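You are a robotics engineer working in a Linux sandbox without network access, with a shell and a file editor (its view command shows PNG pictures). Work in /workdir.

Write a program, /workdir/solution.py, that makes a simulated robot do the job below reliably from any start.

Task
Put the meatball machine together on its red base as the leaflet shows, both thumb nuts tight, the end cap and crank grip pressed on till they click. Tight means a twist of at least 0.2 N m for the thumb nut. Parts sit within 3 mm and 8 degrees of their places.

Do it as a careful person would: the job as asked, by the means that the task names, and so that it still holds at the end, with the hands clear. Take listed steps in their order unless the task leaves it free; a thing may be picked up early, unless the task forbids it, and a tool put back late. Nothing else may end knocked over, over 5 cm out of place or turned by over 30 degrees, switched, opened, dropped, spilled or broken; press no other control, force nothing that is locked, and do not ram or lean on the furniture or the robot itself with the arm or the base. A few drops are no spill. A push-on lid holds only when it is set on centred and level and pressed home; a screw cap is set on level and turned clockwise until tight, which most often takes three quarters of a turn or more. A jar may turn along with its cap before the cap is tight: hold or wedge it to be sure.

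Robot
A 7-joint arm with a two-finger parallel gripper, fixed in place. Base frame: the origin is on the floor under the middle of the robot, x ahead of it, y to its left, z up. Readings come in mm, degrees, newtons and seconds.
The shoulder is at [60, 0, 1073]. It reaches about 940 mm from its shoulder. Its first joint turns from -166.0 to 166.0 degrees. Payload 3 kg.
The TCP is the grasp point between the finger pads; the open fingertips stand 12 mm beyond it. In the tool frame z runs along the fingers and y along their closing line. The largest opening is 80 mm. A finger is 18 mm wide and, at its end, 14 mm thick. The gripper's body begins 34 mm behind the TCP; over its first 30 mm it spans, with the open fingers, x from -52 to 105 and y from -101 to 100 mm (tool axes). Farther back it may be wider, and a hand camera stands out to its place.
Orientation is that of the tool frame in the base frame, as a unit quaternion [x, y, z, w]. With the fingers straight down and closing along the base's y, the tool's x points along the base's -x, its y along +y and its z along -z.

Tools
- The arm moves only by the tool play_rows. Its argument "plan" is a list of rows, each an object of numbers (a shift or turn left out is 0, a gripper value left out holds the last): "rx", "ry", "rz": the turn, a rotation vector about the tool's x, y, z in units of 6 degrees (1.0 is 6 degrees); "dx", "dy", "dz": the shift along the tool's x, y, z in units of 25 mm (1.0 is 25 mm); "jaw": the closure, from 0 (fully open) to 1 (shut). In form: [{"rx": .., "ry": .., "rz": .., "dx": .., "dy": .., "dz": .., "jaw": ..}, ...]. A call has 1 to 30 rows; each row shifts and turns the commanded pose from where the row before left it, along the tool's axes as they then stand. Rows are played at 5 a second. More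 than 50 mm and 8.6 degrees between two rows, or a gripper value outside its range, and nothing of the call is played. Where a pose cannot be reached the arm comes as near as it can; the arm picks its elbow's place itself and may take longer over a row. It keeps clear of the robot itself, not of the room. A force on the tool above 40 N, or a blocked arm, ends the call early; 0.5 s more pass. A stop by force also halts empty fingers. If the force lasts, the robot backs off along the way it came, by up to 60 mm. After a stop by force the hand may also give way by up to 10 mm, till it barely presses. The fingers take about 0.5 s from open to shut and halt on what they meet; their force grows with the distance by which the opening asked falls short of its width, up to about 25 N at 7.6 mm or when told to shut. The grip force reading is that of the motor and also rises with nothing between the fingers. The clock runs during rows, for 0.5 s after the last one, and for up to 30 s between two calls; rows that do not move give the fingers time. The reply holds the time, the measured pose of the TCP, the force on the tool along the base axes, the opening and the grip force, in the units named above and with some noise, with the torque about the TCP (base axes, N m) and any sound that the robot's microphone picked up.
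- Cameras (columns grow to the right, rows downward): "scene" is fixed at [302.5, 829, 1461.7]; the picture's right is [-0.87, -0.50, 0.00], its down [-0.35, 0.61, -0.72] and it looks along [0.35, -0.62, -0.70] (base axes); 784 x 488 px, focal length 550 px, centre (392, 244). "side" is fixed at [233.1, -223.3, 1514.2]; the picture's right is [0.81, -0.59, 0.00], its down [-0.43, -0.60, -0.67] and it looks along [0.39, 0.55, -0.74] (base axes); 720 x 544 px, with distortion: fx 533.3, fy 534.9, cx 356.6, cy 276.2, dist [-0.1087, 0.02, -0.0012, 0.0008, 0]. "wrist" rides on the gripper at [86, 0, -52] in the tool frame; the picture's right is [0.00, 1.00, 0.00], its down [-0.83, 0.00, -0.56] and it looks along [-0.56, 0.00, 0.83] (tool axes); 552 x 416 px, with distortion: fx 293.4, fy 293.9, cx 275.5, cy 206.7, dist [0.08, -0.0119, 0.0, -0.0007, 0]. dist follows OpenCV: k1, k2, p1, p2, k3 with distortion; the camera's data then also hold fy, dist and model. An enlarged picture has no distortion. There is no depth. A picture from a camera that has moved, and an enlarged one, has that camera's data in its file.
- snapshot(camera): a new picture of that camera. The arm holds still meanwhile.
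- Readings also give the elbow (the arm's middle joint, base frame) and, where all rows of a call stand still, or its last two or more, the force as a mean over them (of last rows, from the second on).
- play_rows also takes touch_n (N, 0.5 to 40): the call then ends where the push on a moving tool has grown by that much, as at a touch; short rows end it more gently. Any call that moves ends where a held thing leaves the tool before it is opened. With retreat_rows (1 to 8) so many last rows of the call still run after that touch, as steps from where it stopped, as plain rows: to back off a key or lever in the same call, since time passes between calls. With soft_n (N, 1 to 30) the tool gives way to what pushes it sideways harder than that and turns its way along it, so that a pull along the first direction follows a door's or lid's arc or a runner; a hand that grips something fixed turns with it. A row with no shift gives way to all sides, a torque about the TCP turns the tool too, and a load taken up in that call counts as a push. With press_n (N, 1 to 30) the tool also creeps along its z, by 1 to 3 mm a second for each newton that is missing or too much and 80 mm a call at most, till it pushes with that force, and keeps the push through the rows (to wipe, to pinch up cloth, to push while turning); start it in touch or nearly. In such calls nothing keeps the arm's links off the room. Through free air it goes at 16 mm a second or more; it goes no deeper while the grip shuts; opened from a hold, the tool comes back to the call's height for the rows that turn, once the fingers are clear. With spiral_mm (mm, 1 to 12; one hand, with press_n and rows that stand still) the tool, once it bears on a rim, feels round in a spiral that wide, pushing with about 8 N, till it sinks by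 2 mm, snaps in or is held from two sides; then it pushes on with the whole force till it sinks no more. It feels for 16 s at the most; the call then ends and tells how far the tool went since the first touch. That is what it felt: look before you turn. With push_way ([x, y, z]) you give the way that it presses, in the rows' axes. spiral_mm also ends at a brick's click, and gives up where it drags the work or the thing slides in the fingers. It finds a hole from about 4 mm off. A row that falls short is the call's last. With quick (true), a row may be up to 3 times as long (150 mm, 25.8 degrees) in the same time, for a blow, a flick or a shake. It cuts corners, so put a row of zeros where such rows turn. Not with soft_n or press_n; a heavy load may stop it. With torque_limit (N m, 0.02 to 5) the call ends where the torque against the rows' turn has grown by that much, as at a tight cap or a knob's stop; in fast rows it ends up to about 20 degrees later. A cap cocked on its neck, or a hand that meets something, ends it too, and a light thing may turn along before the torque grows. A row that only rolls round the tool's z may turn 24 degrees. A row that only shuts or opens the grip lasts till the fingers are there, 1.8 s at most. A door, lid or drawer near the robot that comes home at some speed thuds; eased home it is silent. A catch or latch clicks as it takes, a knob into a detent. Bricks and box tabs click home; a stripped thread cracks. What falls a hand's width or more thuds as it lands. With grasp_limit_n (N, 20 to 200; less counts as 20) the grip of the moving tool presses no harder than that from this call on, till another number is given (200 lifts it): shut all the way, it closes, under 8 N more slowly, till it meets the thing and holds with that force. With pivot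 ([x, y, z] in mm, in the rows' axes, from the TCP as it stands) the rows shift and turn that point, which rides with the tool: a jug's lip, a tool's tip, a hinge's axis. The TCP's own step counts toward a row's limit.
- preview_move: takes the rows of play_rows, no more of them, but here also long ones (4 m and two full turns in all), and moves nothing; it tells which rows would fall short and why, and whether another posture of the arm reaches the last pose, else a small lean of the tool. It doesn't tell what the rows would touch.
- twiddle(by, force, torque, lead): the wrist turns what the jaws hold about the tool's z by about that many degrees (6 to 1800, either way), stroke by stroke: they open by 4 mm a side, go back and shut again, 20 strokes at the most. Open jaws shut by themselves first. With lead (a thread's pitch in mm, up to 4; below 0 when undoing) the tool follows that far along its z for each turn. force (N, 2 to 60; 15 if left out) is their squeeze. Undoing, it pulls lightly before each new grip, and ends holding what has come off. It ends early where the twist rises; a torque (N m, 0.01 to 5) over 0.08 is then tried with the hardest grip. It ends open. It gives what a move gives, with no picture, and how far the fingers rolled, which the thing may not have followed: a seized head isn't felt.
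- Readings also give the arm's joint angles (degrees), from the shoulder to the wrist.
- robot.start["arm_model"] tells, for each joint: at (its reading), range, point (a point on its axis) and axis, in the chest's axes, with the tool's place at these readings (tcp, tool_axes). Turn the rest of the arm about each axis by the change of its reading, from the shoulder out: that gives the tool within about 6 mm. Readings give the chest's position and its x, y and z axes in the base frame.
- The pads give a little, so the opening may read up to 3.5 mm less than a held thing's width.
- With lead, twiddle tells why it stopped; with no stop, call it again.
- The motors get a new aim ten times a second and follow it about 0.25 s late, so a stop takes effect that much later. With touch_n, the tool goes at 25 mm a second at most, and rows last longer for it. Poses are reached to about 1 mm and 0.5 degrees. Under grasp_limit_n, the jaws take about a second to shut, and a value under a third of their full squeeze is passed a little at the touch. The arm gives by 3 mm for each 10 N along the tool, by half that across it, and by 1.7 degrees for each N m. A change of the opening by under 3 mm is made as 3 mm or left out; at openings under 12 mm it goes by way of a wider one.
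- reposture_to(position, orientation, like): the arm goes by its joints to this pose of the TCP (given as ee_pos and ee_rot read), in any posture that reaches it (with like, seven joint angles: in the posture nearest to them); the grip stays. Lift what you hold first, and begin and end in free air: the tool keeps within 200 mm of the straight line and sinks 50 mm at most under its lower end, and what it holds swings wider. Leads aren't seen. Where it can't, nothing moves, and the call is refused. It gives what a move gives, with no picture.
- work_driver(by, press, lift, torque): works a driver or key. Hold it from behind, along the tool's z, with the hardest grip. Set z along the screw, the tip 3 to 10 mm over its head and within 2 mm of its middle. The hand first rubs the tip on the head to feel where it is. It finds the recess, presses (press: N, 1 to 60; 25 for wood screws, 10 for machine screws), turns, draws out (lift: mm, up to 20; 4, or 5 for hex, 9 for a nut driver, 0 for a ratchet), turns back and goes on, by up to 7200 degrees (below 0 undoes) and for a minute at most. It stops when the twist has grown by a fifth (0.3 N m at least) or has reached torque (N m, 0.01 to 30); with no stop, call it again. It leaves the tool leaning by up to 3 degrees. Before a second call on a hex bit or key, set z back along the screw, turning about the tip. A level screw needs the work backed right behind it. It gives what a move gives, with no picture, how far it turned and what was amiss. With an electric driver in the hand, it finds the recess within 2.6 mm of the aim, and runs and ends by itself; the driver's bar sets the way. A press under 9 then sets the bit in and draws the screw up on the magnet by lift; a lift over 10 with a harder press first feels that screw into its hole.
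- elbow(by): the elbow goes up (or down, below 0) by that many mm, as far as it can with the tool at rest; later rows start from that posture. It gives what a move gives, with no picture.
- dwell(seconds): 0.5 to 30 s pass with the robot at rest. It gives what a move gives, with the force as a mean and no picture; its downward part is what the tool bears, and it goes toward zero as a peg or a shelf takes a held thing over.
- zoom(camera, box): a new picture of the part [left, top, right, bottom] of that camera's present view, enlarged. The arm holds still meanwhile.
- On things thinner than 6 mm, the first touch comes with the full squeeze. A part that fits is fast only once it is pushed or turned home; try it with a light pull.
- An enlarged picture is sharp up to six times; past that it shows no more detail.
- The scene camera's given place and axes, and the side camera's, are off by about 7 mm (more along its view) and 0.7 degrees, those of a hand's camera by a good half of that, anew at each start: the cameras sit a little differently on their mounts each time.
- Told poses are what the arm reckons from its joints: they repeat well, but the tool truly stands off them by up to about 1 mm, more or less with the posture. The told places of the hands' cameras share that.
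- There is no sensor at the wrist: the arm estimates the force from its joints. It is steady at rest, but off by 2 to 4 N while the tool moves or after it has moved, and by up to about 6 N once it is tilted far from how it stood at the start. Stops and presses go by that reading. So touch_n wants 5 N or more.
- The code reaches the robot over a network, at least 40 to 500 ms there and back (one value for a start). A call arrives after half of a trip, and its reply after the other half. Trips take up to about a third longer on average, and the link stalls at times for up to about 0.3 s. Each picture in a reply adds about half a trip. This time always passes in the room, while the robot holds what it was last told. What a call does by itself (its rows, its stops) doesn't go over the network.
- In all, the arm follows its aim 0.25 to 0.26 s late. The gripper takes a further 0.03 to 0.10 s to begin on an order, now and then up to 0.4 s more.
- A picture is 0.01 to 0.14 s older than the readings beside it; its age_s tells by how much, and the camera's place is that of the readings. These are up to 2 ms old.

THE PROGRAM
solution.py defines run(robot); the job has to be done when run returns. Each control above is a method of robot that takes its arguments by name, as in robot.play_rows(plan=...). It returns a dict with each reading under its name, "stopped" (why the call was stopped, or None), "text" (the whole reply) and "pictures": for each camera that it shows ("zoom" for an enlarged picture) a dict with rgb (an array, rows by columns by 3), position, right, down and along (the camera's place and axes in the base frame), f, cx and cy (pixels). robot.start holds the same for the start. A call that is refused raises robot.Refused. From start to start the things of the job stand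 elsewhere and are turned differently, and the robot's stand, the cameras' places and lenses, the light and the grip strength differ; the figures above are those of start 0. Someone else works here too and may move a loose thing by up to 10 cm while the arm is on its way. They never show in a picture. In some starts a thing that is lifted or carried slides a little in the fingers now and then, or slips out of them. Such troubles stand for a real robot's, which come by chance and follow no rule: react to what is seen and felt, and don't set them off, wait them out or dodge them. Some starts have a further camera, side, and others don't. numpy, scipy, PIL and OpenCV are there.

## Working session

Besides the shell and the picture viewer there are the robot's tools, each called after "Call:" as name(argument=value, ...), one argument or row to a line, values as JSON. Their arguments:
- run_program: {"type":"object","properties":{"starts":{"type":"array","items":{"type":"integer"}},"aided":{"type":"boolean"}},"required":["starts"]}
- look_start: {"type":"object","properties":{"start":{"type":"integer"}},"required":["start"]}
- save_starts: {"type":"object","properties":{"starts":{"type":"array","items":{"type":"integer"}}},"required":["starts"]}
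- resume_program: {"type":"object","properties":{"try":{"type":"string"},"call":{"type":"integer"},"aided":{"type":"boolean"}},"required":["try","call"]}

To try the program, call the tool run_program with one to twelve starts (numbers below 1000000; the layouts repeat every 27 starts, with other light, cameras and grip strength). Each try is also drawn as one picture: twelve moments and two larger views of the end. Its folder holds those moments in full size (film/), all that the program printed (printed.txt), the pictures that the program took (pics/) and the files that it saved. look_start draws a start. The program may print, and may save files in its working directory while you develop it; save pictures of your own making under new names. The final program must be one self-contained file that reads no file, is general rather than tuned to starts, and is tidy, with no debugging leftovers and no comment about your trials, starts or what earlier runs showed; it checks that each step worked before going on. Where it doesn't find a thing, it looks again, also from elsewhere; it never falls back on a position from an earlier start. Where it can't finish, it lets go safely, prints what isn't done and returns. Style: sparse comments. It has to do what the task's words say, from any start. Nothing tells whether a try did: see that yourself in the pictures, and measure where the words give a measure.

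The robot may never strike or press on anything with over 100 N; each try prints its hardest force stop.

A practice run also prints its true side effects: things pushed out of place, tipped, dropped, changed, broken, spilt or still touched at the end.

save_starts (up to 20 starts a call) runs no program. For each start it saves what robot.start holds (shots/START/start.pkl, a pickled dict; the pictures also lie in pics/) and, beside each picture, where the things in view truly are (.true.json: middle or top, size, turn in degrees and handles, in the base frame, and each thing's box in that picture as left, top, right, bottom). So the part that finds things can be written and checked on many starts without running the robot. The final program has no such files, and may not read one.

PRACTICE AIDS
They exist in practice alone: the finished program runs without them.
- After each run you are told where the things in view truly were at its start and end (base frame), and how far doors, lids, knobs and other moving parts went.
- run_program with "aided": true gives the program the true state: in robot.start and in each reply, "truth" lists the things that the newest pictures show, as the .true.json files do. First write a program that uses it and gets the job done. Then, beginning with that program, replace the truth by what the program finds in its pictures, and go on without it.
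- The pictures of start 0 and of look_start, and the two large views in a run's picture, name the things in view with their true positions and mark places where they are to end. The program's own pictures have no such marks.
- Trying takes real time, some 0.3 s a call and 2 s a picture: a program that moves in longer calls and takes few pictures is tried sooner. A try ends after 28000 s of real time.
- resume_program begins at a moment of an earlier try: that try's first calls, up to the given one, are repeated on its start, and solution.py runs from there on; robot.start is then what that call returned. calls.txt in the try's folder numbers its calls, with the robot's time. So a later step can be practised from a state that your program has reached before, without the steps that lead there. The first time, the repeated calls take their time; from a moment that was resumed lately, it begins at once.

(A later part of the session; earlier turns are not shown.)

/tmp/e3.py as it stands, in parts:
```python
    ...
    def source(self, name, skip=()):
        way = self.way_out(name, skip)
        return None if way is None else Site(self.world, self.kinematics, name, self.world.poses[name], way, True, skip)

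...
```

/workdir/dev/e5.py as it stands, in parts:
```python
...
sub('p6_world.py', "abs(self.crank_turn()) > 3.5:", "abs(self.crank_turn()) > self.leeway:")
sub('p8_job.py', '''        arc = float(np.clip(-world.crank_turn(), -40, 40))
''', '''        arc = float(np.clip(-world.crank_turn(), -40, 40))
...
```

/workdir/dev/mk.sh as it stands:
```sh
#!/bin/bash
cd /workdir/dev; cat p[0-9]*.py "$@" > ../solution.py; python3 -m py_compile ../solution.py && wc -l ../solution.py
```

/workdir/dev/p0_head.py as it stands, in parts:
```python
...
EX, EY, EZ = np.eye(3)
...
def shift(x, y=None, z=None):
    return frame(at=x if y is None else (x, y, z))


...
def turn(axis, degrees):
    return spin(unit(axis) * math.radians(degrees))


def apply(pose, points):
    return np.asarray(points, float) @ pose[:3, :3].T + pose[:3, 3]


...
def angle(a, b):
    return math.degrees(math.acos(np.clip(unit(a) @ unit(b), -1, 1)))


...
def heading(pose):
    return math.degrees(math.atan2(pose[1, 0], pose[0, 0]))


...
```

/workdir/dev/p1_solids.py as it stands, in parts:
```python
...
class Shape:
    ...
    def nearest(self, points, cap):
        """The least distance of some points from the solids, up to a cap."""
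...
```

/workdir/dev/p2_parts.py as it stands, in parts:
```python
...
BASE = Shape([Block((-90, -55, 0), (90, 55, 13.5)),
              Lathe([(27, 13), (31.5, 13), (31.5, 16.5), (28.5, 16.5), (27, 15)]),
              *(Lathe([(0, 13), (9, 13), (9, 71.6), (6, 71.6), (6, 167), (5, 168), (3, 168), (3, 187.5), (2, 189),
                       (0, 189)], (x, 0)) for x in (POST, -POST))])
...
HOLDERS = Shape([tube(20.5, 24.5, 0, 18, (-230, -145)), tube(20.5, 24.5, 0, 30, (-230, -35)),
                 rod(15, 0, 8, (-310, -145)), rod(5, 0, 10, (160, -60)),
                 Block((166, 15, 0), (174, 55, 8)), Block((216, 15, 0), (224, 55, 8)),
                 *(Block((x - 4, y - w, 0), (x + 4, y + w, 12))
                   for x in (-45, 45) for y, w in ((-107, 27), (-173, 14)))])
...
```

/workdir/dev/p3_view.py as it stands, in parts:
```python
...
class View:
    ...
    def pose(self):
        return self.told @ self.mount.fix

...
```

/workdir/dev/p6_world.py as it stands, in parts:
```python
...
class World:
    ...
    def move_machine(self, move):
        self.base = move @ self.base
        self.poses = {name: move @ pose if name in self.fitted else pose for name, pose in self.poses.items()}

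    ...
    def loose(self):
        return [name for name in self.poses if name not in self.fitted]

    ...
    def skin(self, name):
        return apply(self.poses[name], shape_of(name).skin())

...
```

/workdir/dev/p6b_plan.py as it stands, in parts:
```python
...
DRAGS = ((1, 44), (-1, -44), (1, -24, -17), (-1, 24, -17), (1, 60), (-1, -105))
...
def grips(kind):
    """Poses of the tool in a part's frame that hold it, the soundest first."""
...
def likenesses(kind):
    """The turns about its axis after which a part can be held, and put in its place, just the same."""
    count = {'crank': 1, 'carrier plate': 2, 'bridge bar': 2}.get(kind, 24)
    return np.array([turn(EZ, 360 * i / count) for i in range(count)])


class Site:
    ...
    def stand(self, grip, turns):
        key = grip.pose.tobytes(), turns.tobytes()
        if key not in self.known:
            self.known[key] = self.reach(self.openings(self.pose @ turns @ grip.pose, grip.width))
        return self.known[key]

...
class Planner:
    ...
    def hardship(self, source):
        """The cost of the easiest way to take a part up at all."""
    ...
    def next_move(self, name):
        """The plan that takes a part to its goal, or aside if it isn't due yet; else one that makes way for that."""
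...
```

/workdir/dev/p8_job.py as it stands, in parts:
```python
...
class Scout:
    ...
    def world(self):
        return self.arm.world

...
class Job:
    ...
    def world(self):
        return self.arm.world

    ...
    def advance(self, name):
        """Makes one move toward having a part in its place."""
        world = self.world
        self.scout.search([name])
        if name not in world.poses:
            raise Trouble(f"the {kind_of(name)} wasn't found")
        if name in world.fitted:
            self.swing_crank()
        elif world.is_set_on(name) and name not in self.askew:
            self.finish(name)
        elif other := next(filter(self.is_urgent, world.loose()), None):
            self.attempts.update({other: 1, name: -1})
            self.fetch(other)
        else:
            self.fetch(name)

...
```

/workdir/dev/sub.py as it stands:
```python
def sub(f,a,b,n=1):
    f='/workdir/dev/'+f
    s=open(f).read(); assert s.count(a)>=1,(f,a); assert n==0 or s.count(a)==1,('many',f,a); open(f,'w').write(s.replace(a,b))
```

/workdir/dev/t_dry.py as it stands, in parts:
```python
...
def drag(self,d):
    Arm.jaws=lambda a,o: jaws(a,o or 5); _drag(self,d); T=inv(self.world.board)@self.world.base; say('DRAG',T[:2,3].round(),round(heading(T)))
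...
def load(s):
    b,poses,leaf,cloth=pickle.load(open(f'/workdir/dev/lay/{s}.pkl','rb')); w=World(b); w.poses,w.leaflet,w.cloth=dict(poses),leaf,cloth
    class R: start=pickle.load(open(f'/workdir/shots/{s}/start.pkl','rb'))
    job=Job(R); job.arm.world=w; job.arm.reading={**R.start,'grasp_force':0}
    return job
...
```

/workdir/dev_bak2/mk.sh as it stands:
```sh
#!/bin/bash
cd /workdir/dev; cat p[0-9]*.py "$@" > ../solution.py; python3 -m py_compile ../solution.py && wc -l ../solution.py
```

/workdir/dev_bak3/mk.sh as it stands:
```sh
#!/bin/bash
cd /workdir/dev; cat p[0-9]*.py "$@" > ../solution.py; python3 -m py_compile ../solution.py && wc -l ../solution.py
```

```bash
cd /workdir/dev; export OMP_NUM_THREADS=1 OPENBLAS_NUM_THREADS=1; cat > t_b23.py <<'EOF'
from t_dry import *
job=load(23); w=job.world; K=job.arm.kinematics
print('base',w.base[:3,3].round(),heading(w.base), 'shoulder',K.shoulder)
for n,p in w.poses.items():
    l=inv(w.base)@p; print(n,l[:3,3].round(),'tilt',round(angle(l[:3,2],EZ)),'axis',l[:3,2].round(2))
lf=apply(inv(w.base),w.leaflet); print('leaflet',lf.min(0).round(),lf.max(0).round(), lf[0].round(), lf[lf[:,2]<0][[0,-1]].round())
w.poses['feed spindle']=w.board@shift(-200,-120,10)@turn(EY,90)
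P=Planner(w,K)
t=time.time(); print('hard now',P.hardship(P.source('bearing bush')),time.time()-t)
for d in DRAGS:
    dr=P.drag(*d)
    if dr is None: print(d,'no drag'); continue
    a=copy.copy(w); a.move_machine(dr.move); T=inv(w.board)@a.base
    Q=Planner(a,K); t=time.time(); h=Q.hardship(Q.source('bearing bush')); print(d,T[:2,3].round(),round(heading(T),1),h,round(time.time()-t))
for x,y in [(-20,-20),(-20,-25),(0,-25),(20,-20),(-40,-20),(-40,0),(-30,-10)]:
    a=copy.copy(w); a.move_machine(w.base@shift(x,y,0)@inv(w.base)); Q=Planner(a,K); 
    cloud = np.concatenate([apply(w.board, HOLDERS.skin()), *map(w.skin, w.loose())])
    print((x,y),Q.hardship(Q.source('bearing bush')), BASE.nearest(apply(inv(a.base),cloud),20))
EOF
timeout 500 python3 t_b23.py; sed -n 1,60p p2_parts.py
```

```text
base [364. 591. 750.] -44.968235466652324 shoulder [  59.9   -0.2 1073. ]
hopper [-190.   83.    0.] tilt 0 axis [ 0. -0.  1.]
die plate [-336. -134.    4.] tilt 13 axis [-0.21  0.08  0.97]
nozzle [-335.  -32.    0.] tilt 0 axis [ 0. -0.  1.]
barrel [-183.  -29.   -1.] tilt 0 axis [ 0. -0.  1.]
bearing bush [ 22. 143.   1.] tilt 91 axis [-0.08  1.   -0.01]
thumb nut 1 [103.  84.  -1.] tilt 0 axis [ 0. -0.  1.]
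thumb nut 2 [ 122. -139.   -0.] tilt 0 axis [ 0. -0.  1.]
end cap [ 293. -168.   -1.] tilt 0 axis [ 0. -0.  1.]
crank grip [282. -78.   8.] tilt 88 axis [-0.51 -0.86  0.03]
crank [170. 119.  -1.] tilt 0 axis [ 0. -0.  1.]
carrier plate [   0. -107.   12.] tilt 0 axis [ 0. -0.  1.]
bridge bar [   0. -173.   11.] tilt 0 axis [ 0. -0.  1.]
feed spindle [-35.  85.  44.] tilt 102 axis [-0.18 -0.96 -0.21]
catch cup [-132. -127.   -1.] tilt 0 axis [ 0. -0.  1.]
leaflet [-175.  177.   -9.] [269. 382. 254.] [-175.  232.   -9.] [[-175.  232.   -9.]
 [ 250.  181.   -3.]]
hard now inf 1.5894396305084229
(1, 44) [44. -0.] -0.0 inf 1
(-1, -44) [-44.  -0.] -0.0 inf 1
(1, -24, -17) [-23.  -9.] -7.3 6.399254696686635 1
(-1, 24, -17) [23. -9.] 7.3 inf 1
(1, 60) [60. -0.] -0.0 inf 1
(-1, -105) no drag
(-20, -20) 5.380066352414992 4.912605852421848
(-20, -25) 4.99642964148673 -0.08739414757815211
(0, -25) 6.0864888964459745 -0.09105159296450438
(20, -20) inf 4.908948407035382
(-40, -20) 5.556039865667617 4.919228794067294
(-40, 0) inf 20
(-30, -10) 7.315745348096958 14.915444255984085
# ---------------------------------------------------------------- the kit
# The base's frame: origin under its middle, x toward the right post, y away from the label.

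POST, PIN = 66, 65
BOARD_HEIGHT = 750
DOWN = frame(np.diag([-1.0, 1, -1]))


def rod(radius, bottom, top, at=(0, 0)):
    return Lathe([(0, bottom), (radius, bottom), (radius, top), (0, top)], at)


def tube(inner, outer, bottom, top, at=(0, 0)):
    return Lathe([(inner, bottom), (outer, bottom), (outer, top), (inner, top)], at)


def plate(half_width, middle, end):
    def hole(radius, x):
        r = radius + 1
        return Lathe([(0, -1), (r, -1), (r, 0), (radius, 1), (radius, 7), (r, 8), (r, 9), (0, 9)], (x, 0))
    return Shape([Block((-80, -half_width, 0), (80, half_width, 8))],
                 [hole(middle, 0), hole(end, POST), hole(end, -POST)])


BASE = Shape([Block((-90, -55, 0), (90, 55, 13.5)),
              Lathe([(27, 13), (31.5, 13), (31.5, 16.5), (28.5, 16.5), (27, 15)]),
              *(Lathe([(0, 13), (9, 13), (9, 71.6), (6, 71.6), (6, 167), (5, 168), (3, 168), (3, 187.5), (2, 189),
                       (0, 189)], (x, 0)) for x in (POST, -POST))])
BOARD = Shape([Block((-360, -195, -10), (360, 125, 0))])
RED_DRAWINGS = np.array([(-161, 197), (-83, 198), (2, 197), (82, 153), (-79, 107), (82, 108), (162, 112), (31, 85),
                         (82, 69), (162, 48), (82, 23), (-160, 18), (-89, 15), (-18, 12)])
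HOLDERS = Shape([tube(20.5, 24.5, 0, 18, (-230, -145)), tube(20.5, 24.5, 0, 30, (-230, -35)),
                 rod(15, 0, 8, (-310, -145)), rod(5, 0, 10, (160, -60)),
                 Block((166, 15, 0), (174, 55, 8)), Block((216, 15, 0), (224, 55, 8)),
                 *(Block((x - 4, y - w, 0), (x + 4, y + w, 12))
                   for x in (-45, 45) for y, w in ((-107, 27), (-173, 14)))])

SHAPES = {
    'catch cup': Shape([Lathe([(0, 0), (24.8, 0), (28, 34), (26.9, 34), (23.9, 2), (0, 2)])]),
    'carrier plate': plate(27, 20.6, 6.45),
    'nozzle': Shape([Lathe([(9.4, 0), (12.6, 0), (20, 10.5), (20, 16), (28, 16), (28, 32), (25.9, 32), (24.5, 30.5),
                            (24.5, 20.4), (16.9, 20.4), (16.9, 16)])]),
    'die plate': Shape([tube(18.5, 23.9, 0, 4), Lathe([(3.6, 0), (8, 0), (8, 18), (5, 18), (3.6, 16.6)]),
                        *(Block(lo, hi) for a, b in ((7, 20), (-20, -7))
                          for lo, hi in (((a, -3, 0), (b, 3, 3.9)), ((-3, a, 0), (3, b, 3.9))))]),
    'barrel': Shape([Lathe([(21.4, 0), (23, 0), (23.9, 1.7), (23.9, 50.3), (23, 52), (21.4, 52), (20.6, 51),
                            (20.6, 1)])]),
    'feed spindle': Shape([Lathe([(0, 0), (1.4, 0), (3, 4), (3, 9.2), (6, 9.2), (6, 99), (2.9, 99), (2.9, 119),
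                                  (2.1, 120), (0, 120)]),
                           Block((-3.9, -3.9, 99), (3.9, 3.9, 109)), Flight(19.6, 12.7, 17, 2.25, 3.2)]),
    'hopper': Shape([Lathe([(25.4, 0), (27.5, 0), (27.5, 11), (47, 24), (47, 31), (43.9, 31), (43.9, 24.7),
                            (20.6, 10.4), (20.6, 8.5), (24.6, 8.5), (24.6, 1)])]),
    'bridge bar': plate(14, 9, 3.45),
    'bearing bush': Shape([Lathe([(6.4, 0), (8.7, 0), (8.7, 7), (12, 7), (12, 24), (7, 24), (6.4, 23.2)])]),
    'thumb nut': Shape([Lathe([(3.2, 0), (8, 0), (8, 4), (12.3, 4), (12.3, 14), (3.2, 14)])]),
    'crank': Shape([Block((-10.8, -10.8, 0), (10.8, 10.8, 10)), Block((10, -7.6, 0.1), (73.6, 7.6, 8.3)),
                    Lathe([(0, 8), (3.9, 8), (3.9, 33), (3, 34.2), (0, 34.2)], (PIN, 0))],
                   [Block((-4.7, -4.7, -0.2), (4.7, 4.7, 10.2))]),
    'end cap': Shape([Lathe([(4.3, 0), (9, 0), (9, 13), (6, 16), (0, 16), (0, 11), (3, 11), (3, 1.3)])]),
    'crank grip': Shape([Lathe([(5.4, 0), (10, 0), (10, 26), (11.4, 32), (10.5, 39), (6.1, 42), (0, 42), (0, 25),
```

```bash
cd /workdir/dev; sed -n 60,144p p2_parts.py; ls /workdir/shots/23/pics; ls -d /workdir/runs/*start23
```

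```text
    'crank grip': Shape([Lathe([(5.4, 0), (10, 0), (10, 26), (11.4, 32), (10.5, 39), (6.1, 42), (0, 42), (0, 25),
                                (4, 25), (4, 1.4)], smooth=(2, 3))]),
}
SQUARE = Shape([rod(2.9, 99, 119), Block((-3.9, -3.9, 99), (3.9, 3.9, 109))])
ROUND = ('catch cup', 'nozzle', 'barrel', 'hopper', 'bearing bush', 'thumb nut', 'end cap', 'crank grip')
PLATES = ('carrier plate', 'bridge bar')
FLAT = ('crank', *PLATES)
SWINGING = ('crank', 'crank grip')
REVERSIBLE = ('barrel', *PLATES)
# Where the board has a holder for a part.
HOMES = {'carrier plate': (0, -107, 11.5), 'bridge bar': (0, -173, 11.5), 'feed spindle': (-230, -35, 0)}
COLOURS = {'die plate': 'brass', 'bearing bush': 'brass', 'end cap': 'red', 'bridge bar': 'red',
           'thumb nut': 'black', 'crank grip': 'black'}
# Tilts, and rolls about the part's own axis, in which it is looked for: the usual ones, then the others.
RESTS = {
    'hopper': (((0, 8), (0,)), ((16, 24, 32, 150, 160, 170, 180), (0,))),
    'die plate': (((0, 14), (0, 30, 60)), ((28, 42, 90, 140, 155, 170), (0, 30, 60))),
    'nozzle': (((0, 12), (0,)), ((24, 36, 48, 60, 75, 90, 110, 165, 180), (0,))),
    'barrel': (((0, 12), (0,)), ((24, 78, 90, 102), (0,))),
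    'catch cup': (((0, 12), (0,)), ((24, 36, 72, 84, 96, 165, 180), (0,))),
    'bearing bush': (((0,), (0,)), ((25, 70, 90, 110, 155, 180), (0,))),
    'thumb nut': (((0,), (0,)), ((25, 60, 90, 155, 180), (0,))),
    'end cap': (((0, 90), (0,)), ((25, 60, 120, 155, 180), (0,))),
    'crank grip': (((0, 86), (0,)), ((20, 68, 104, 180), (0,))),
    'crank': (((0,), (0,)), ((-20, -10, 0, 10, 20), (0, 90, 180, 270))),
    'feed spindle': (((0, 90, 100), (0, 90, 180, 270)), ((15, 80, 110), (0, 90, 180, 270))),
    'carrier plate': (((0,), (0,)), ((0, 10), (-20, 0, 20, 90))),
    'bridge bar': (((0,), (0,)), ((0, 10), (-20, 0, 20, 90))),
}
# Tilts in which a part can be laid aside, where there is another than upright.
STANCES = {'catch cup': (0, 85), 'nozzle': (0, 67), 'barrel': (0, 90), 'feed spindle': (101,), 'bearing bush': (0, 90),
           'thumb nut': (0, 90), 'end cap': (0, 90), 'crank grip': (0, 87)}

# Where the pads can bear on a part: its width there, and the strip's range in x and z, in a frame whose y crosses it.
Strip = collections.namedtuple('Strip', 'width x z cost at tilts', defaults=(0, np.eye(4), range(-170, 181, 10)))


def endwise(length, radius):
    return Strip(length, (0, 0), (-radius, radius), 4, shift(0, 0, length / 2) @ turn(EX, 90), (0,))


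STRIPS = {
    'catch cup': [Strip(55.5, (0, 0), (18, 34)), Strip(4, (0, 0), (20, 34), 3, shift(0, 26.3, 0)), endwise(34, 24)],
    'carrier plate': [Strip(8.5, (0, 0), (0, 8), 0, shift(0, 22.75, 0), range(-40, 41, 10)),
                      Strip(54, (-60, 60), (0, 8), 0, tilts=range(-40, 41, 10))],
    'nozzle': [Strip(56, (0, 0), (16, 32)), Strip(5.4, (0, 0), (21, 32), 3, shift(0, 25.3, 0))],
    'die plate': [Strip(16, (0, 0), (5, 18)), Strip(47.8, (0, 0), (0, 4))],
    'barrel': [Strip(47.8, (0, 0), (10, 51)), Strip(5.6, (0, 0), (36, 51), 3, shift(0, 21.1, 0)), endwise(52, 23)],
    'feed spindle': [Strip(12, (0, 0), (56, 99)), Strip(6, (0, 0), (111, 119), 3), Strip(39.2, (0, 0), (20, 42), 5),
                     *(Strip(width, (0, 0), (-3, 3), 7, shift(0, 0, 32) @ turn(EX, skew))
                       for width, skew in ((47, 22), (47, -22), (51, 45), (51, -45)))],
    'hopper': [Strip(4, (0, 0), (24.5, 31), 0, shift(0, 45, 0))],
    'bridge bar': [Strip(28, (-60, 60), (0, 8), tilts=range(-40, 41, 10))],
    'bearing bush': [Strip(24, (0, 0), (7, 24)), endwise(24, 8)],
    'thumb nut': [Strip(24.6, (0, 0), (4, 14)), endwise(14, 8)],
    'crank': [*(Strip(width, x, z, 0, turn(EZ, yaw), range(-60, 61, 10))
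                for yaw, sign in ((0, 1), (180, -1))
                for width, x, z in ((15, sorted((20 * sign, 50 * sign)), (0, 8)), (21.6, (-7, 8), (0, 10)))),
              *(Strip(7.8, (0, 0), (16, 33), 4, shift(PIN, 0, 0) @ turn(EZ, yaw), range(-100, 101, 20))
                for yaw in range(0, 360, 45))],
    'end cap': [Strip(18, (0, 0), (0, 13)), endwise(16, 6)],
    'crank grip': [Strip(20, (0, 0), (2, 26)), Strip(22.4, (0, 0), (29, 39)), endwise(42, 6)],
}
BALANCE = {'feed spindle': (0, 0, 48), 'crank': (28, 0, 6)}

# The leaflet's steps: each part's seat on the base, the heights at which it begins to fit onto other parts,
# and how far above its seat it stands before it is screwed or pressed home.
Step = collections.namedtuple('Step', 'seat gates proud', defaults=(0,))
STEPS = {
    'catch cup': Step((0, 0, 15.4), {'base': 17}),
    'carrier plate': Step((0, 0, 71.6), {'base': 189}),
    'nozzle': Step((0, 0, 63.7), {'carrier plate': 79.6}),
    'die plate': Step((0, 0, 84), {'nozzle': 95.6}),
    'barrel': Step((0, 0, 88.3), {'nozzle': 95.6}),
    'feed spindle': Step((0, 0, 93.3), {'barrel': 135}),
    'hopper': Step((0, 0, 131.8), {'barrel': 140}),
    'bridge bar': Step((0, 0, 167.3), {'feed spindle': 206, 'base': 189}),
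    'bearing bush': Step((0, 0, 169), {'feed spindle': 213.3, 'bridge bar': 175.3}),
    'thumb nut 1': Step((POST, 0, 175.7), {'base': 189}, 6.2),
    'thumb nut 2': Step((-POST, 0, 175.7), {'base': 189}, 6.2),
    'crank': Step((0, 0, 193.3), {'feed spindle': 213.3}),
    'end cap': Step((0, 0, 203.5), {'feed spindle': 213.3}, 2),
    'crank grip': Step((PIN, 0, 200.5), {'crank': 227.5}, 3),
}

000_scene.json
000_scene.png
000_scene.true.json
000_side.json
000_side.png
000_side.true.json
000_wrist.json
000_wrist.png
000_wrist.true.json
/workdir/runs/034_start23
```

```bash
cd /workdir/dev; export OMP_NUM_THREADS=1 OPENBLAS_NUM_THREADS=1; cat > t_b23.py <<'EOF'
from t_dry import *
job=load(23); w=job.world; K=job.arm.kinematics
P=Planner(w,K)
pl=P.next_move('feed spindle'); w.poses['feed spindle']=pl.goal; print('spindle to',apply(inv(w.base),w.skin('feed spindle')).min(0).round(),apply(inv(w.base),w.skin('feed spindle')).max(0).round())
for d in [(1,-24,-17),(1,-30,-17),(1,-24,-22),(1,-36,-12),(1,-30,-25)]:
    dr=P.drag(*d)
    if dr is None: print(d,'no drag'); continue
    a=copy.copy(w); a.move_machine(dr.move); T=inv(w.board)@a.base
    Q=Planner(a,K); t=time.time(); src=Q.source('bearing bush'); h=Q.hardship(src); print(d,T[:2,3].round(),round(heading(T),1),h,round(time.time()-t))
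    for g in grips('bearing bush'):
        s=src.stand(g,likenesses('bearing bush'))
        if s: print('   grip',round(g.cost,1),g.width,'stand',round(s.cost,1),'z',(inv(w.base)@s.tool)[:3,2].round(2), 'gz',g.pose[:3,2].round(2))
    t=time.time(); pl=Q.next_move('bearing bush'); print('  next',pl and (pl.name,pl.cost),time.time()-t)
EOF
timeout 500 python3 t_b23.py
```

```text
spindle to [254. -58.  -0.] [327.  38.  44.]
(1, -24, -17) [-23.  -9.] -7.3 6.399254696686635 2
   grip 3.4 24 stand 3.0 z [ 0.04  0.16 -0.99] gz [0.98 0.   0.17]
   grip 3.5 24 stand 3.4 z [ 0.04  0.16 -0.99] gz [0.98 0.   0.17]
   grip 3.9 24 stand 4.2 z [ 0.04  0.16 -0.99] gz [0.98 0.   0.17]
   grip 3.9 24 stand 3.7 z [ 0.04  0.16 -0.99] gz [0.98 0.   0.17]
   grip 4.1 24 stand 3.4 z [ 0.04  0.16 -0.99] gz [0.98 0.   0.17]
  next ('bearing bush', np.float64(6.405265220934298)) 1.58331298828125
(1, -30, -17) [-29.  -8.] -7.7 6.348287190541011 1
   grip 3.4 24 stand 2.9 z [ 0.04  0.16 -0.99] gz [0.98 0.   0.17]
   grip 3.9 24 stand 3.9 z [ 0.04  0.16 -0.99] gz [0.98 0.   0.17]
   grip 3.9 24 stand 3.4 z [ 0.04  0.16 -0.99] gz [0.98 0.   0.17]
   grip 4.1 24 stand 3.1 z [ 0.04  0.16 -0.99] gz [0.98 0.   0.17]
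  next ('bearing bush', np.float64(6.354297714788675)) 1.5535988807678223
(1, -24, -22) no drag
(1, -36, -12) [-36.  -5.] -5.7 7.289853072000429 1
   grip 3.9 24 stand 4.1 z [ 0.04  0.16 -0.99] gz [0.98 0.   0.17]
   grip 3.9 24 stand 3.6 z [ 0.04  0.16 -0.99] gz [0.98 0.   0.17]
   grip 4.1 24 stand 3.2 z [ 0.04  0.16 -0.99] gz [0.98 0.   0.17]
  next ('bearing bush', np.float64(7.295863596379431)) 1.5208146572113037
(1, -30, -25) no drag
```

View /workdir/shots/23/pics/000_scene.png

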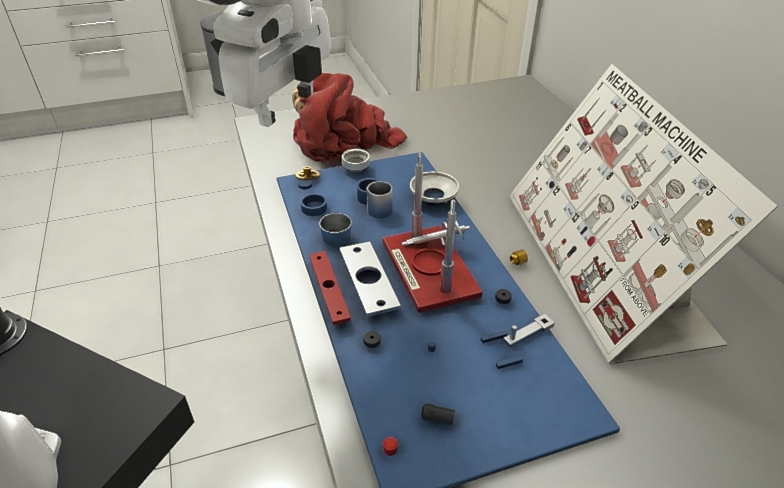

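```bash
cd /workdir/dev; export OMP_NUM_THREADS=1 OPENBLAS_NUM_THREADS=1; python3 - <<'EOF'
from sub import sub
sub('p8_job.py',"next(filter(self.is_urgent, world.loose()), None)","next(filter(self.is_urgent, sorted(world.loose(), key=world.on_base, reverse=True)), None)")
EOF
./mk.sh; awk 'length>120' ../solution.py | wc -l
(timeout 560 python3 t_dry.py 0 2 3 4 5 6 7 8 9 10 11 > /tmp/d1.txt 2>&1 &) ; timeout 560 python3 t_dry.py 23 19 12 13 14 16 17 18 20 21 22 > /tmp/d23.txt 2>&1; cat /tmp/d23.txt /tmp/d1.txt
```

```text
2419 ../solution.py
0
23 ok 106s ASIDE-pindle 8.4w39.2 DRAG [-23.  -9.] -7 ASIDE-ngbush 6.4 tchcup 0.7 rplate 2.2 nozzle 2.3 eplate 4.5 barrel 0.6 pindle 6.4 hopper 4.5 dgebar 2.5 ngbush 6.2 ASIDE-nut1 2.0 nut1 1.6 nut2 1.4 crank 3.2 endcap 1.5 nkgrip 5.4
19 ok 38s tchcup 0.7 rplate 2.2 nozzle 1.5 eplate 4.1 barrel 1.0 ASIDE-pindle 8.9*90w39.2 pindle 7.2 hopper 4.4 dgebar 2.5 ngbush 1.4 ASIDE-nut1 2.1 nut1 1.6 nut2 1.4 crank 4.8 endcap 1.5 nkgrip 4.2
12 ok 55s tchcup 0.7 rplate 2.3 nozzle 1.6 eplate 4.1 barrel 0.6 ASIDE-pindle 10.8w39.2 pindle 7.9 hopper 4.4 dgebar 2.6 ngbush 1.7 nut1 1.4 nut2 1.4 crank 5.7w7.8 endcap 1.5 nkgrip 5.4
13 ok 51s tchcup 0.7 ASIDE-rplate 4.4*50 rplate 4.3 nozzle 1.7 eplate 4.1 barrel 0.6 pindle 5.5 hopper 4.4 dgebar 2.6 ngbush 3.6 nut1 1.5 nut2 1.4 crank 3.1 endcap 1.5 nkgrip 6.5
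14 ok 45s tchcup 0.7 rplate 2.2 ASIDE-pindle 4.5 nozzle 1.5 eplate 4.1 barrel 0.6 pindle 7.3 hopper 4.4 dgebar 2.5 ngbush 1.2 ASIDE-nut1 2.0 nut1 1.7 nut2 1.4 crank 4.9w7.8 endcap 1.5 nkgrip 5.4
16 ok 46s tchcup 0.7 rplate 2.2 nozzle 2.3 eplate 4.1 barrel 0.6 ASIDE-hopper 1.7 ASIDE-pindle 10.9 pindle 6.6 hopper 4.5 dgebar 2.4 ngbush 7.1 nut1 1.4 nut2 4.2 crank 2.7 endcap 1.5 nkgrip 4.8
17 ok 44s tchcup 0.8 rplate 2.2 nozzle 8.5w5.4 eplate 4.2 barrel 0.6 ASIDE-pindle 4.2 pindle 6.6 hopper 4.4 dgebar 2.5 ngbush 1.2 nut1 1.4 nut2 1.6 crank 3.7 endcap 1.5 nkgrip 4.0
18 ok 58s ASIDE-pindle 8.3w39.2 ASIDE-eplate 1.1 tchcup 0.8 rplate 2.2 nozzle 1.5 eplate 4.1 barrel 0.6 pindle 7.5 hopper 4.4 dgebar 2.6 ngbush 1.2 nut1 1.5 nut2 1.8 crank 5.0 endcap 1.5 nkgrip 9.1
20 ok 42s ASIDE-nkgrip 3.5 tchcup 0.7 rplate 2.2 nozzle 1.6 eplate 4.3 barrel 0.6 ASIDE-pindle 4.6 pindle 7.3 hopper 4.5 dgebar 2.5 ngbush 1.2 nut1 1.5 nut2 1.4 crank 2.4 endcap 1.5 nkgrip 5.3
21 ok 57s tchcup 4.6 rplate 2.2 nozzle 1.5 ASIDE-eplate 1.7 eplate 4.1 barrel 0.6 pindle 4.1 hopper 4.4 dgebar 2.4 ngbush 1.2 nut1 3.8 nut2 1.4 crank 3.5 endcap 1.5 ASIDE-nkgrip 4.8 nkgrip 5.4
0 ok 64s tchcup 0.7 rplate 2.3 nozzle 1.5 ASIDE-eplate 1.3 eplate 4.1 barrel 0.6 ASIDE-pindle 11.4w39.2 pindle 5.7 hopper 4.4 dgebar 2.5 ngbush 1.2 ASIDE-nut1 2.6 nut1 1.6 nut2 1.4 crank 4.4 endcap 7.1 nkgrip 4.1
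2 ok 28s tchcup 0.7 rplate 2.5 nozzle 1.5 ASIDE-pindle 3.4 eplate 4.1 barrel 0.6 pindle 7.5 hopper 4.4 dgebar 2.6 ngbush 1.2 nut1 1.4 nut2 1.4 crank 4.6 endcap 1.7 nkgrip 4.5
3 ok 47s ASIDE-crank 8.0w7.8 tchcup 0.7 rplate 2.3 nozzle 1.9 eplate 4.1 barrel 0.6 ASIDE-pindle 10.9w39.2 pindle 7.1 hopper 4.4 dgebar 2.5 ngbush 2.3 nut1 1.4 nut2 1.4 crank 2.8 endcap 1.5 nkgrip 4.5
4 ok 34s ASIDE-tchcup 6.8 tchcup 0.7 rplate 2.3 nozzle 1.5 eplate 4.2*50 barrel 0.7 pindle 5.9 hopper 4.4 dgebar 2.4 ngbush 1.2 nut1 1.4 nut2 1.4 crank 3.9 endcap 1.5 nkgrip 4.9
5 ok 26s tchcup 0.9 rplate 2.3 nozzle 1.7 eplate 4.6 barrel 0.6 pindle 8.2 hopper 4.5 dgebar 2.4 ngbush 1.6 nut1 1.4 nut2 1.4 crank 3.7 endcap 2.3 nkgrip 4.0
6 ok 38s tchcup 0.7 rplate 2.3 nozzle 1.5 eplate 4.4 barrel 0.6 ASIDE-pindle 8.3w39.2 pindle 7.5 hopper 4.4 dgebar 2.5 ngbush 2.5 nut1 1.4 nut2 1.4 crank 6.2 endcap 1.5 nkgrip 4.1
7 ok 35s ASIDE-crank 9.4w7.8 tchcup 0.7 rplate 2.3 nozzle 1.6 eplate 4.1 barrel 0.6 ASIDE-pindle 11.7w47 pindle 7.0 hopper 4.5 dgebar 2.5 ngbush 1.2 nut1 1.4 nut2 1.4 crank 2.8 endcap 1.5 nkgrip 3.8
8 ok 59s tchcup 0.7 rplate 2.5 nozzle 2.8 eplate 4.1 barrel 0.8 pindle 6.3 hopper 4.5 dgebar 2.6 ngbush 1.7 nut1 1.9 nut2 1.4 crank 3.0 endcap 1.7 ASIDE-nkgrip 6.1w42 nkgrip 5.3
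9 ok 49s tchcup 1.0 rplate 2.3 nozzle 1.5 eplate 4.1 barrel 0.6 pindle 1.6 hopper 4.3 dgebar 2.5 ngbush 2.1 nut1 1.4 nut2 1.4 crank 2.9 endcap 2.4 ASIDE-nkgrip 5.7 nkgrip 5.4
10 ok 46s tchcup 0.7 rplate 2.3 nozzle 1.7 eplate 4.1 barrel 1.7 ASIDE-pindle 3.2 pindle 7.3 hopper 4.5 dgebar 2.5 ngbush 1.4 nut1 1.5 nut2 6.7 crank 2.5 endcap 1.5 nkgrip 3.8
11 ok 52s ASIDE-crank 8.7w7.8 tchcup 0.7 rplate 2.5 nozzle 1.5 eplate 4.2 barrel 0.9 ASIDE-pindle 8.5*50w39.2 pindle 6.6 hopper 4.4 dgebar 2.5 ngbush 2.4 nut1 4.2 nut2 1.4 crank 2.8 endcap 1.6 nkgrip 3.9
```

```bash
cd /workdir/dev; cat d_log.py; ./mk.sh d_log.py
```

```text
# ======== development wrapper
import pickle, time, os, traceback, glob
np.set_printoptions(precision=1, suppress=True, linewidth=200)
class Dev: n = 0; calls = 0; job = None; t0 = time.time(); truth = {}; pend = []; logf = None; quiet = False
def log(*a):
    Dev.logf = Dev.logf or open('log.txt', 'w')
    print('[%d %.0fs/%.0f]' % (Dev.calls, Dev.job.arm.reading['t'], time.time() - Dev.t0), *a, file=Dev.logf, flush=True)
def rel(T):
    T = inv(Dev.job.world.base) @ T
    return '(%.1f %.1f %.1f | %.1f %.1f yaw %.0f)' % (*T[:3, 3], *np.degrees(np.arcsin(np.clip(T[:2, 2], -1, 1))), heading(T))
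def vs_truth(name, T):
    ts = [t for t in Dev.truth.get(kind_of(name), [])]
    if not ts: return ''
    m = apply(T, shape_of(name).middle); t = min(ts, key=lambda t: np.linalg.norm(m - t['centre']))
    return 'err %s tilt %s' % (Dev.job.world.base[:3, :3].T @ (m - t['centre']), t['tilt'])
def flush():
    job = Dev.job
    for v, meta in Dev.pend:
        w = job.world
        items = [(shape_of(n), T) for n, T in w.poses.items()] + [(BASE, w.base)]
        held = [(shape_of(job.arm.held[0]), meta['tool'] @ job.arm.held[1])] if job.arm.held else []
        bl, v.blockers = v.blockers, v.blockers[:1]
        S = 2; im = cv2.resize(v.rgb, None, fx=S, fy=S, interpolation=cv2.INTER_CUBIC)
        for k, (sh, T) in enumerate(items + held):
            if v.inside(v.project(apply(T, sh.skin()[::30]))[0]).any():
                for u in v.outline(sh, T, 1.5, [x for j, x in enumerate(items + held) if j != k])[1]:
                    cv2.circle(im, tuple(np.round((u * S + .5) * 4).astype(int).tolist()), 4, (0, 255, 0) if k < len(items) else (255, 0, 255), -1, cv2.LINE_AA, 2)
        v.blockers = bl
        cv2.imwrite('v%03d.jpg' % meta['n'], cv2.resize(im, None, fx=1 / S, fy=1 / S, interpolation=cv2.INTER_AREA)[..., ::-1], [1, 88])
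        meta.update(poses=dict(w.poses), fitted=list(w.fitted), base=w.base, board=w.board, held=job.arm.held, fix=job.arm.mount.fix)
        pickle.dump(meta, open('v%03d.pkl' % meta['n'], 'wb'))
    Dev.pend = []
_call, _picture = Arm.call, Arm.picture
def call(self, control, **a):
    if control != 'zoom' and Dev.job.world is not None: flush()
    try: r = _call(self, control, **a)
    except Refusal as e: log('    REFUSED', e); raise
    except Trouble: Dev.calls += 1; log('   ', control, 'DROP', self.reading['stopped'], rel(self.pose)); raise
    Dev.calls += 1
    if r.get('truth'):
        for k in {t['name'] for t in r['truth']}: Dev.truth[k] = [t for t in r['truth'] if t['name'] == k]
    extra = {k: v for k, v in r.items() if k not in Dev.keys and not k.startswith(('joints allow', 'mean force', 'stops so far', 'stopped in row')) and 'times;' not in k}
    if control == 'reposture_to': extra['dq'] = np.abs(self.q - a['like']).max().round(1); extra['q'] = self.q.round()
    if control != 'zoom':
        opts = {k: v for k, v in a.items() if k not in ('plan', 'position', 'orientation', 'like')}
        log('   ', control, len(a.get('plan', ())), opts, rel(self.pose) if Dev.job.world else '', 'F', np.array(r.get('ft_force', ())), 'Tz', r.get('ft_torque', (0,) * 3)[2], 'w', r.get('width'), (r['stopped'] or '').replace('the force on the tool changed by as much as was asked', 'TOUCH').split('; the commanded')[0], extra or '')
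    if 0: log('      TEXT', ' / '.join(l for l in r['text'].split('\n') if not l.startswith(('ee_', 'joint', 'elbow', 'chest', 'ft_force', 't:'))))
    return r
def picture(self, points, tiles=1):
    v = _picture(self, points, tiles); Dev.n += 1
    Dev.pend.append((v, dict(n=Dev.n, tag='', png=cv2.imencode('.png', v.rgb)[1], told=v.told, focal=v.focal, centre=v.centre, tool=self.pose, width=self.width, q=self.q, truth=dict(Dev.truth))))
    log('    picture v%03d' % Dev.n, 'f %.0f' % v.focal[0])
    return v
Arm.call, Arm.picture = call, picture
def wrap_(cls, name, before=None, after=None):
    f = getattr(cls, name)
    def g(self, *a, **k):
        if before: before(self, *a, **k)
        try: r = f(self, *a, **k)
        except Trouble as t:
            log('  TROUBLE in', name, t); raise
        except Exception:
            if name in ('advance', 'recover'): log('CRASH', traceback.format_exc())
            raise
        if after: after(self, r, *a, **k)
        return r
    setattr(cls, name, g)
def save_state(job, name):
    w = job.world
    pickle.dump(dict(t=job.arm.reading['t'], base=w.base, board=w.board, poses=w.poses, fitted=w.fitted, clutter=w.leaflet, cloth=w.cloth, fix=job.arm.mount.fix, doubts=w.doubts, mishaps=w.mishaps,
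                     aim=job.arm.aim, start=Dev.start), open('state%04d.pkl' % Dev.calls, 'wb'))
    log('ADVANCE', name, 'grip force', job.arm.reading['grasp_force'])
wrap_(Job, 'advance', save_state)
wrap_(Job, 'drag_machine', lambda j, d: log('  DRAG', d.way), lambda j, r, d: log('  DRAGGED', (inv(j.world.board) @ j.world.base)[:3, 3]))
wrap_(Job, 'recover', lambda j: log('RECOVER'))
wrap_(Job, 'take', lambda j, p: log('  TAKE', p.name, 'final' if p.final else 'aside', 'cost %.1f w %.1f open %d tau %.0f' % (p.cost, p.grip.width, p.pick.opening, angle(p.grip.pose[:3, 2], -EZ)), rel(j.world.poses[p.name]), 'q', p.pick.posture.round()),
      lambda j, r, p: r or log('  NOT TAKEN'))
wrap_(Job, 'grasp', after=lambda j, r, *a: log('  grasped w %.1f force %.1f' % (j.arm.width, j.arm.reading['grasp_force'])))
def where(n):
    T = Dev.job.world.poses.get(n)
    return 'LOST' if T is None else rel(T) + ' ' + vs_truth(n, T)
def qs():
    q, Dev.q = Dev.q, []
    return ' '.join('%.0f' % (100 * v) for v in q[-12:])
wrap_(Scout, 'resting', lambda *a: qs(), lambda s, r, name, *a: log('  resting', qs(), where(name)))
_quality, _support = quality, support
def quality(*a):
    Dev.q.append(_quality(*a)); return Dev.q[-1]
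def support(*a):
    Dev.s.append(_support(*a)); return Dev.s[-1]
Dev.q, Dev.s = [], []
def pre_hold(j, *a): Dev.hold = j.arm.held[1]; Dev.q = []
def post_hold(j, r, *a):
    d = j.arm.held[1] @ inv(Dev.hold); m = shape_of(j.arm.held[0]).middle
    log('  hold q', qs(), 'moved', apply(j.arm.held[1], m) - apply(Dev.hold, m), 'rot', np.degrees(rotvec(d)), rel(j.arm.carried), vs_truth(j.arm.held[0], j.arm.carried))
wrap_(Job, 'check_hold', pre_hold, post_hold)
def pre_sight(s, v): Dev.s = []; Dev.b = s.world.base
wrap_(Scout, 'sight_machine', pre_sight, lambda s, r, v: log('  sight', r, ' '.join('%.2f/%.0f' % x for x in Dev.s[:4]), 'moved', (inv(Dev.b) @ s.world.base)[:3, 3], 'total', (inv(s.world.board) @ s.world.base)[:3, 3], '%.1f' % heading(inv(s.world.board) @ s.world.base)))
wrap_(Scout, 'sight_crank', after=lambda s, r, v: 'crank' in s.world.fitted and log('  crank', r, where('crank'), [(t['yaw'], t['tilt']) for t in Dev.truth.get('crank', [])]))
wrap_(Job, 'gates', after=lambda j, r, *a: log('  gates', *[rel(g) for g in r]))
wrap_(Job, 'lower', after=lambda j, r, *a: log('  LOWER short %.1f' % (j.arm.carried[2, 3] - r[2, 3]), rel(j.arm.carried)))
wrap_(Job, 'ease_in', after=lambda j, r, *a: log('  EASED', rel(j.arm.carried)))
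wrap_(Job, 'bring', after=lambda j, r, *a: log('  brought, open %d' % r[1], rel(j.arm.pose), 'q', j.arm.q.round()))
wrap_(Job, 'square_up', after=lambda j, r: log('  SQUARED', rel(j.world.poses['feed spindle'])))
wrap_(Scout, 'inspect', lambda *a: qs(), lambda s, r, n: log('  INSPECT', n, 'up %.1f' % r, 'q', qs(), where(n), [(t['centre'], t['yaw']) for t in Dev.truth.get(kind_of(n), [])]))
wrap_(Scout, 'look_near', lambda s, p: log('LOOK NEAR', apply(inv(s.world.base), p), 'missing', s.world.missing()) or setattr(Dev, 'miss', s.world.missing()),
      lambda s, r, p: log('  looked', [(n, where(n)) for n in Dev.miss], 'missing', s.world.missing()))
wrap_(Scout, 'set_up', after=lambda s, r, st: log('SET UP', s.world.base[:3, 3], heading(s.world.base), 'missing', s.world.missing()))
def resumed(scout, pictures):
    job, S = Dev.job, Dev.S
    job.arm.aim = S['aim']; job.arm.mount.fix = S['fix']
    w = job.arm.world = World(S.get('board', S['base'])); w.base, w.poses, w.fitted, w.leaflet = S['base'], S['poses'], S['fitted'], S['clutter']; w.cloth = S.get('cloth', w.cloth)
    w.doubts, w.mishaps = S.get('doubts', []), S.get('mishaps', [])
    def ortho(T): return frame(Rotation.from_matrix(T[:3, :3]).as_matrix(), T[:3, 3])
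    w.base = ortho(w.base); w.poses = {n: ortho(T) for n, T in w.poses.items()}
def run(robot):
    Dev.keys = set(robot.start) | {'stopped', 'text', 'pictures', 'truth'}
    Dev.start = dict(robot.start)
    try:
        if robot.start['t'] > 0:
            files = sorted(glob.glob('/workdir/runs/*/state*.pkl'), key=os.path.getmtime, reverse=True)
            f, S = next((f, S) for f in files for S in [pickle.load(open(f, 'rb'))] if abs(S['t'] - robot.start['t']) < 1.5 and np.linalg.norm(S['aim'][:3, 3] - robot.start['ee_pos']) < 3)
            now, robot.start, Dev.start, Dev.S = robot.start, S['start'], S['start'], S
            Dev.keys |= set(S['start'])
            job = Dev.job = Job(robot); job.arm.reading = {**S['start'], **now}
            Dev.calls = int(f[-8:-4]); log('RESUMED', f); Scout.set_up = resumed
        else:
            job = Dev.job = Job(robot)
        job.run()
    except Exception:
        log(traceback.format_exc()); print(traceback.format_exc()[-600:])
    flush(); print('fitted', len(Dev.job.world.fitted), 'robot %.0f s, real %.0f s' % (Dev.job.arm.reading['t'], time.time() - Dev.t0))
2552 ../solution.py
```

Call:
run_program(
  starts=[23,18],
  aided=true,
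)

```text
start 23: the program ran to its end; ended at 956 s after 529 calls; force stops 0; side effects: none; picture: runs/036_start23/film.png
truly, at the start (base frame, mm): catch cup middle [181.0, 594.0, 767.0], turned 133.0 degrees; carrier plate middle [289.0, 515.0, 766.0], turned -45.0 degrees; nozzle middle [105.0, 805.0, 766.0], turned 123.0 degrees; die plate middle [31.0, 735.0, 764.0], turned -79.0 degrees; barrel middle [214.0, 699.0, 776.0], turned 70.0 degrees; feed spindle middle [352.0, 642.0, 781.0], turned 95.0 degrees; hopper middle [289.0, 783.0, 765.0], turned 161.0 degrees; bridge bar middle [242.0, 468.0, 766.0], turned -45.0 degrees; bearing bush middle [488.0, 685.0, 752.0], turned -39.0 degrees; crank middle [552.0, 528.0, 767.0], turned -122.0 degrees; thumb nut middle [352.0, 406.0, 757.0], turned 67.0 degrees; thumb nut middle [496.0, 577.0, 757.0], turned -122.0 degrees; end cap middle [453.0, 264.0, 758.0], turned -54.0 degrees; crank grip middle [488.0, 331.0, 761.0], turned 100.0 degrees; machine base middle [364.0, 590.0, 844.0], turned -45.0 degrees; blue work board middle [339.0, 566.0, 760.0], turned -45.0 degrees
truly, at the end (base frame, mm): catch cup middle [359.0, 584.0, 783.0], turned 96.0 degrees; carrier plate middle [358.0, 584.0, 826.0], turned -51.0 degrees; nozzle middle [357.0, 584.0, 830.0], turned 116.0 degrees; die plate middle [357.0, 584.0, 844.0], turned 132.0 degrees; barrel middle [358.0, 584.0, 865.0], turned -70.0 degrees; feed spindle middle [358.0, 584.0, 904.0], turned 7.0 degrees; hopper middle [359.0, 585.0, 898.0], turned 112.0 degrees; bridge bar middle [358.0, 583.0, 922.0], turned -52.0 degrees; bearing bush middle [488.0, 685.0, 752.0], turned -39.0 degrees; crank middle [167.0, 577.0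, 767.0], turned -56.0 degrees; thumb nut middle [352.0, 406.0, 757.0], turned 67.0 degrees; thumb nut middle [496.0, 577.0, 757.0], turned -121.0 degrees; end cap middle [452.0, 265.0, 758.0], turned -54.0 degrees; crank grip middle [488.0, 331.0, 761.0], turned 100.0 degrees; machine leaflet middle [620.0, 755.0, 873.0], turned -53.0 degrees; machine base middle [358.0, 584.0, 844.0], turned -51.0 degrees
bearing bush: no way was found to take the bearing bush
bearing bush: no way was found to take the bearing bush
bearing bush: no way was found to take the bearing bush
bearing bush: no way was found to take the bearing bush
Stopped: the bearing bush couldn't be fitted.
Not fitted: bearing bush, thumb nut 1, thumb nut 2, crank, end cap, crank grip.
fitted 8 robot 956 s, real 1996 s

start 18: the program ran to its end; ended at 1563 s after 807 calls; force stops 0; side effects: none; picture: runs/036_start18/film.png
truly, at the start (base frame, mm): catch cup middle [408.0, 503.0, 762.0], turned 84.0 degrees; carrier plate middle [518.0, 160.0, 766.0], turned -90.0 degrees; nozzle middle [596.0, 452.0, 766.0], turned -105.0 degrees; die plate middle [685.0, 319.0, 759.0], turned 166.0 degrees; barrel middle [436.0, 296.0, 776.0], turned -171.0 degrees; feed spindle middle [693.0, 292.0, 766.0], turned -115.0 degrees; hopper middle [715.0, 417.0, 765.0], turned -14.0 degrees; bridge bar middle [452.0, 160.0, 766.0], turned -90.0 degrees; bearing bush middle [611.0, -107.0, 762.0], turned -81.0 degrees; crank middle [702.0, -30.0, 771.0], turned -143.0 degrees; thumb nut middle [448.0, -41.0, 757.0], turned 5.0 degrees; thumb nut middle [515.0, -44.0, 757.0], turned -4.0 degrees; end cap middle [480.0, -140.0, 758.0], turned -90.0 degrees; crank grip middle [518.0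, 45.0, 761.0], turned 55.0 degrees; machine base middle [625.0, 160.0, 844.0], turned -90.0 degrees; blue work board middle [590.0, 160.0, 760.0], turned -90.0 degrees
truly, at the end (base frame, mm): catch cup middle [624.0, 160.0, 783.0], turned -174.0 degrees; carrier plate middle [624.0, 160.0, 826.0], turned -90.0 degrees; nozzle middle [624.0, 159.0, 830.0], turned 163.0 degrees; die plate middle [623.0, 159.0, 844.0], turned -6.0 degrees; barrel middle [624.0, 160.0, 865.0], turned -129.0 degrees; feed spindle middle [625.0, 161.0, 904.0], turned -91.0 degrees; hopper middle [624.0, 160.0, 898.0], turned 136.0 degrees; bridge bar middle [625.0, 161.0, 922.0], turned 90.0 degrees; bearing bush middle [625.0, 161.0, 931.0], turned -21.0 degrees; crank middle [625.0, 129.0, 959.0], turned -91.0 degrees; thumb nut middle [625.0, 94.0, 933.0], turned 98.0 degrees; thumb nut middle [625.0, 226.0, 933.0], turned -41.0 degrees; end cap middle [626.0, 161.0, 963.0], turned -46.0 degrees; crank grip middle [624.0, 95.0, 971.0], turned -80.0 degrees; machine base middle [625.0, 160.0, 844.0], turned -90.0 degrees; blue work board middle [590.0, 160.0, 760.0], turned -90.0 degrees
catch cup: the feed spindle slipped out of the fingers
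crank: the crank slipped out of the fingers
crank grip: the move was stopped: stopped in row 27: the force on the tool changed by as much as was asked; the commanded pose now lies on the row's line, as far along as the tool got
The machine is put together.
fitted 14 robot 1563 s, real 3628 s
```

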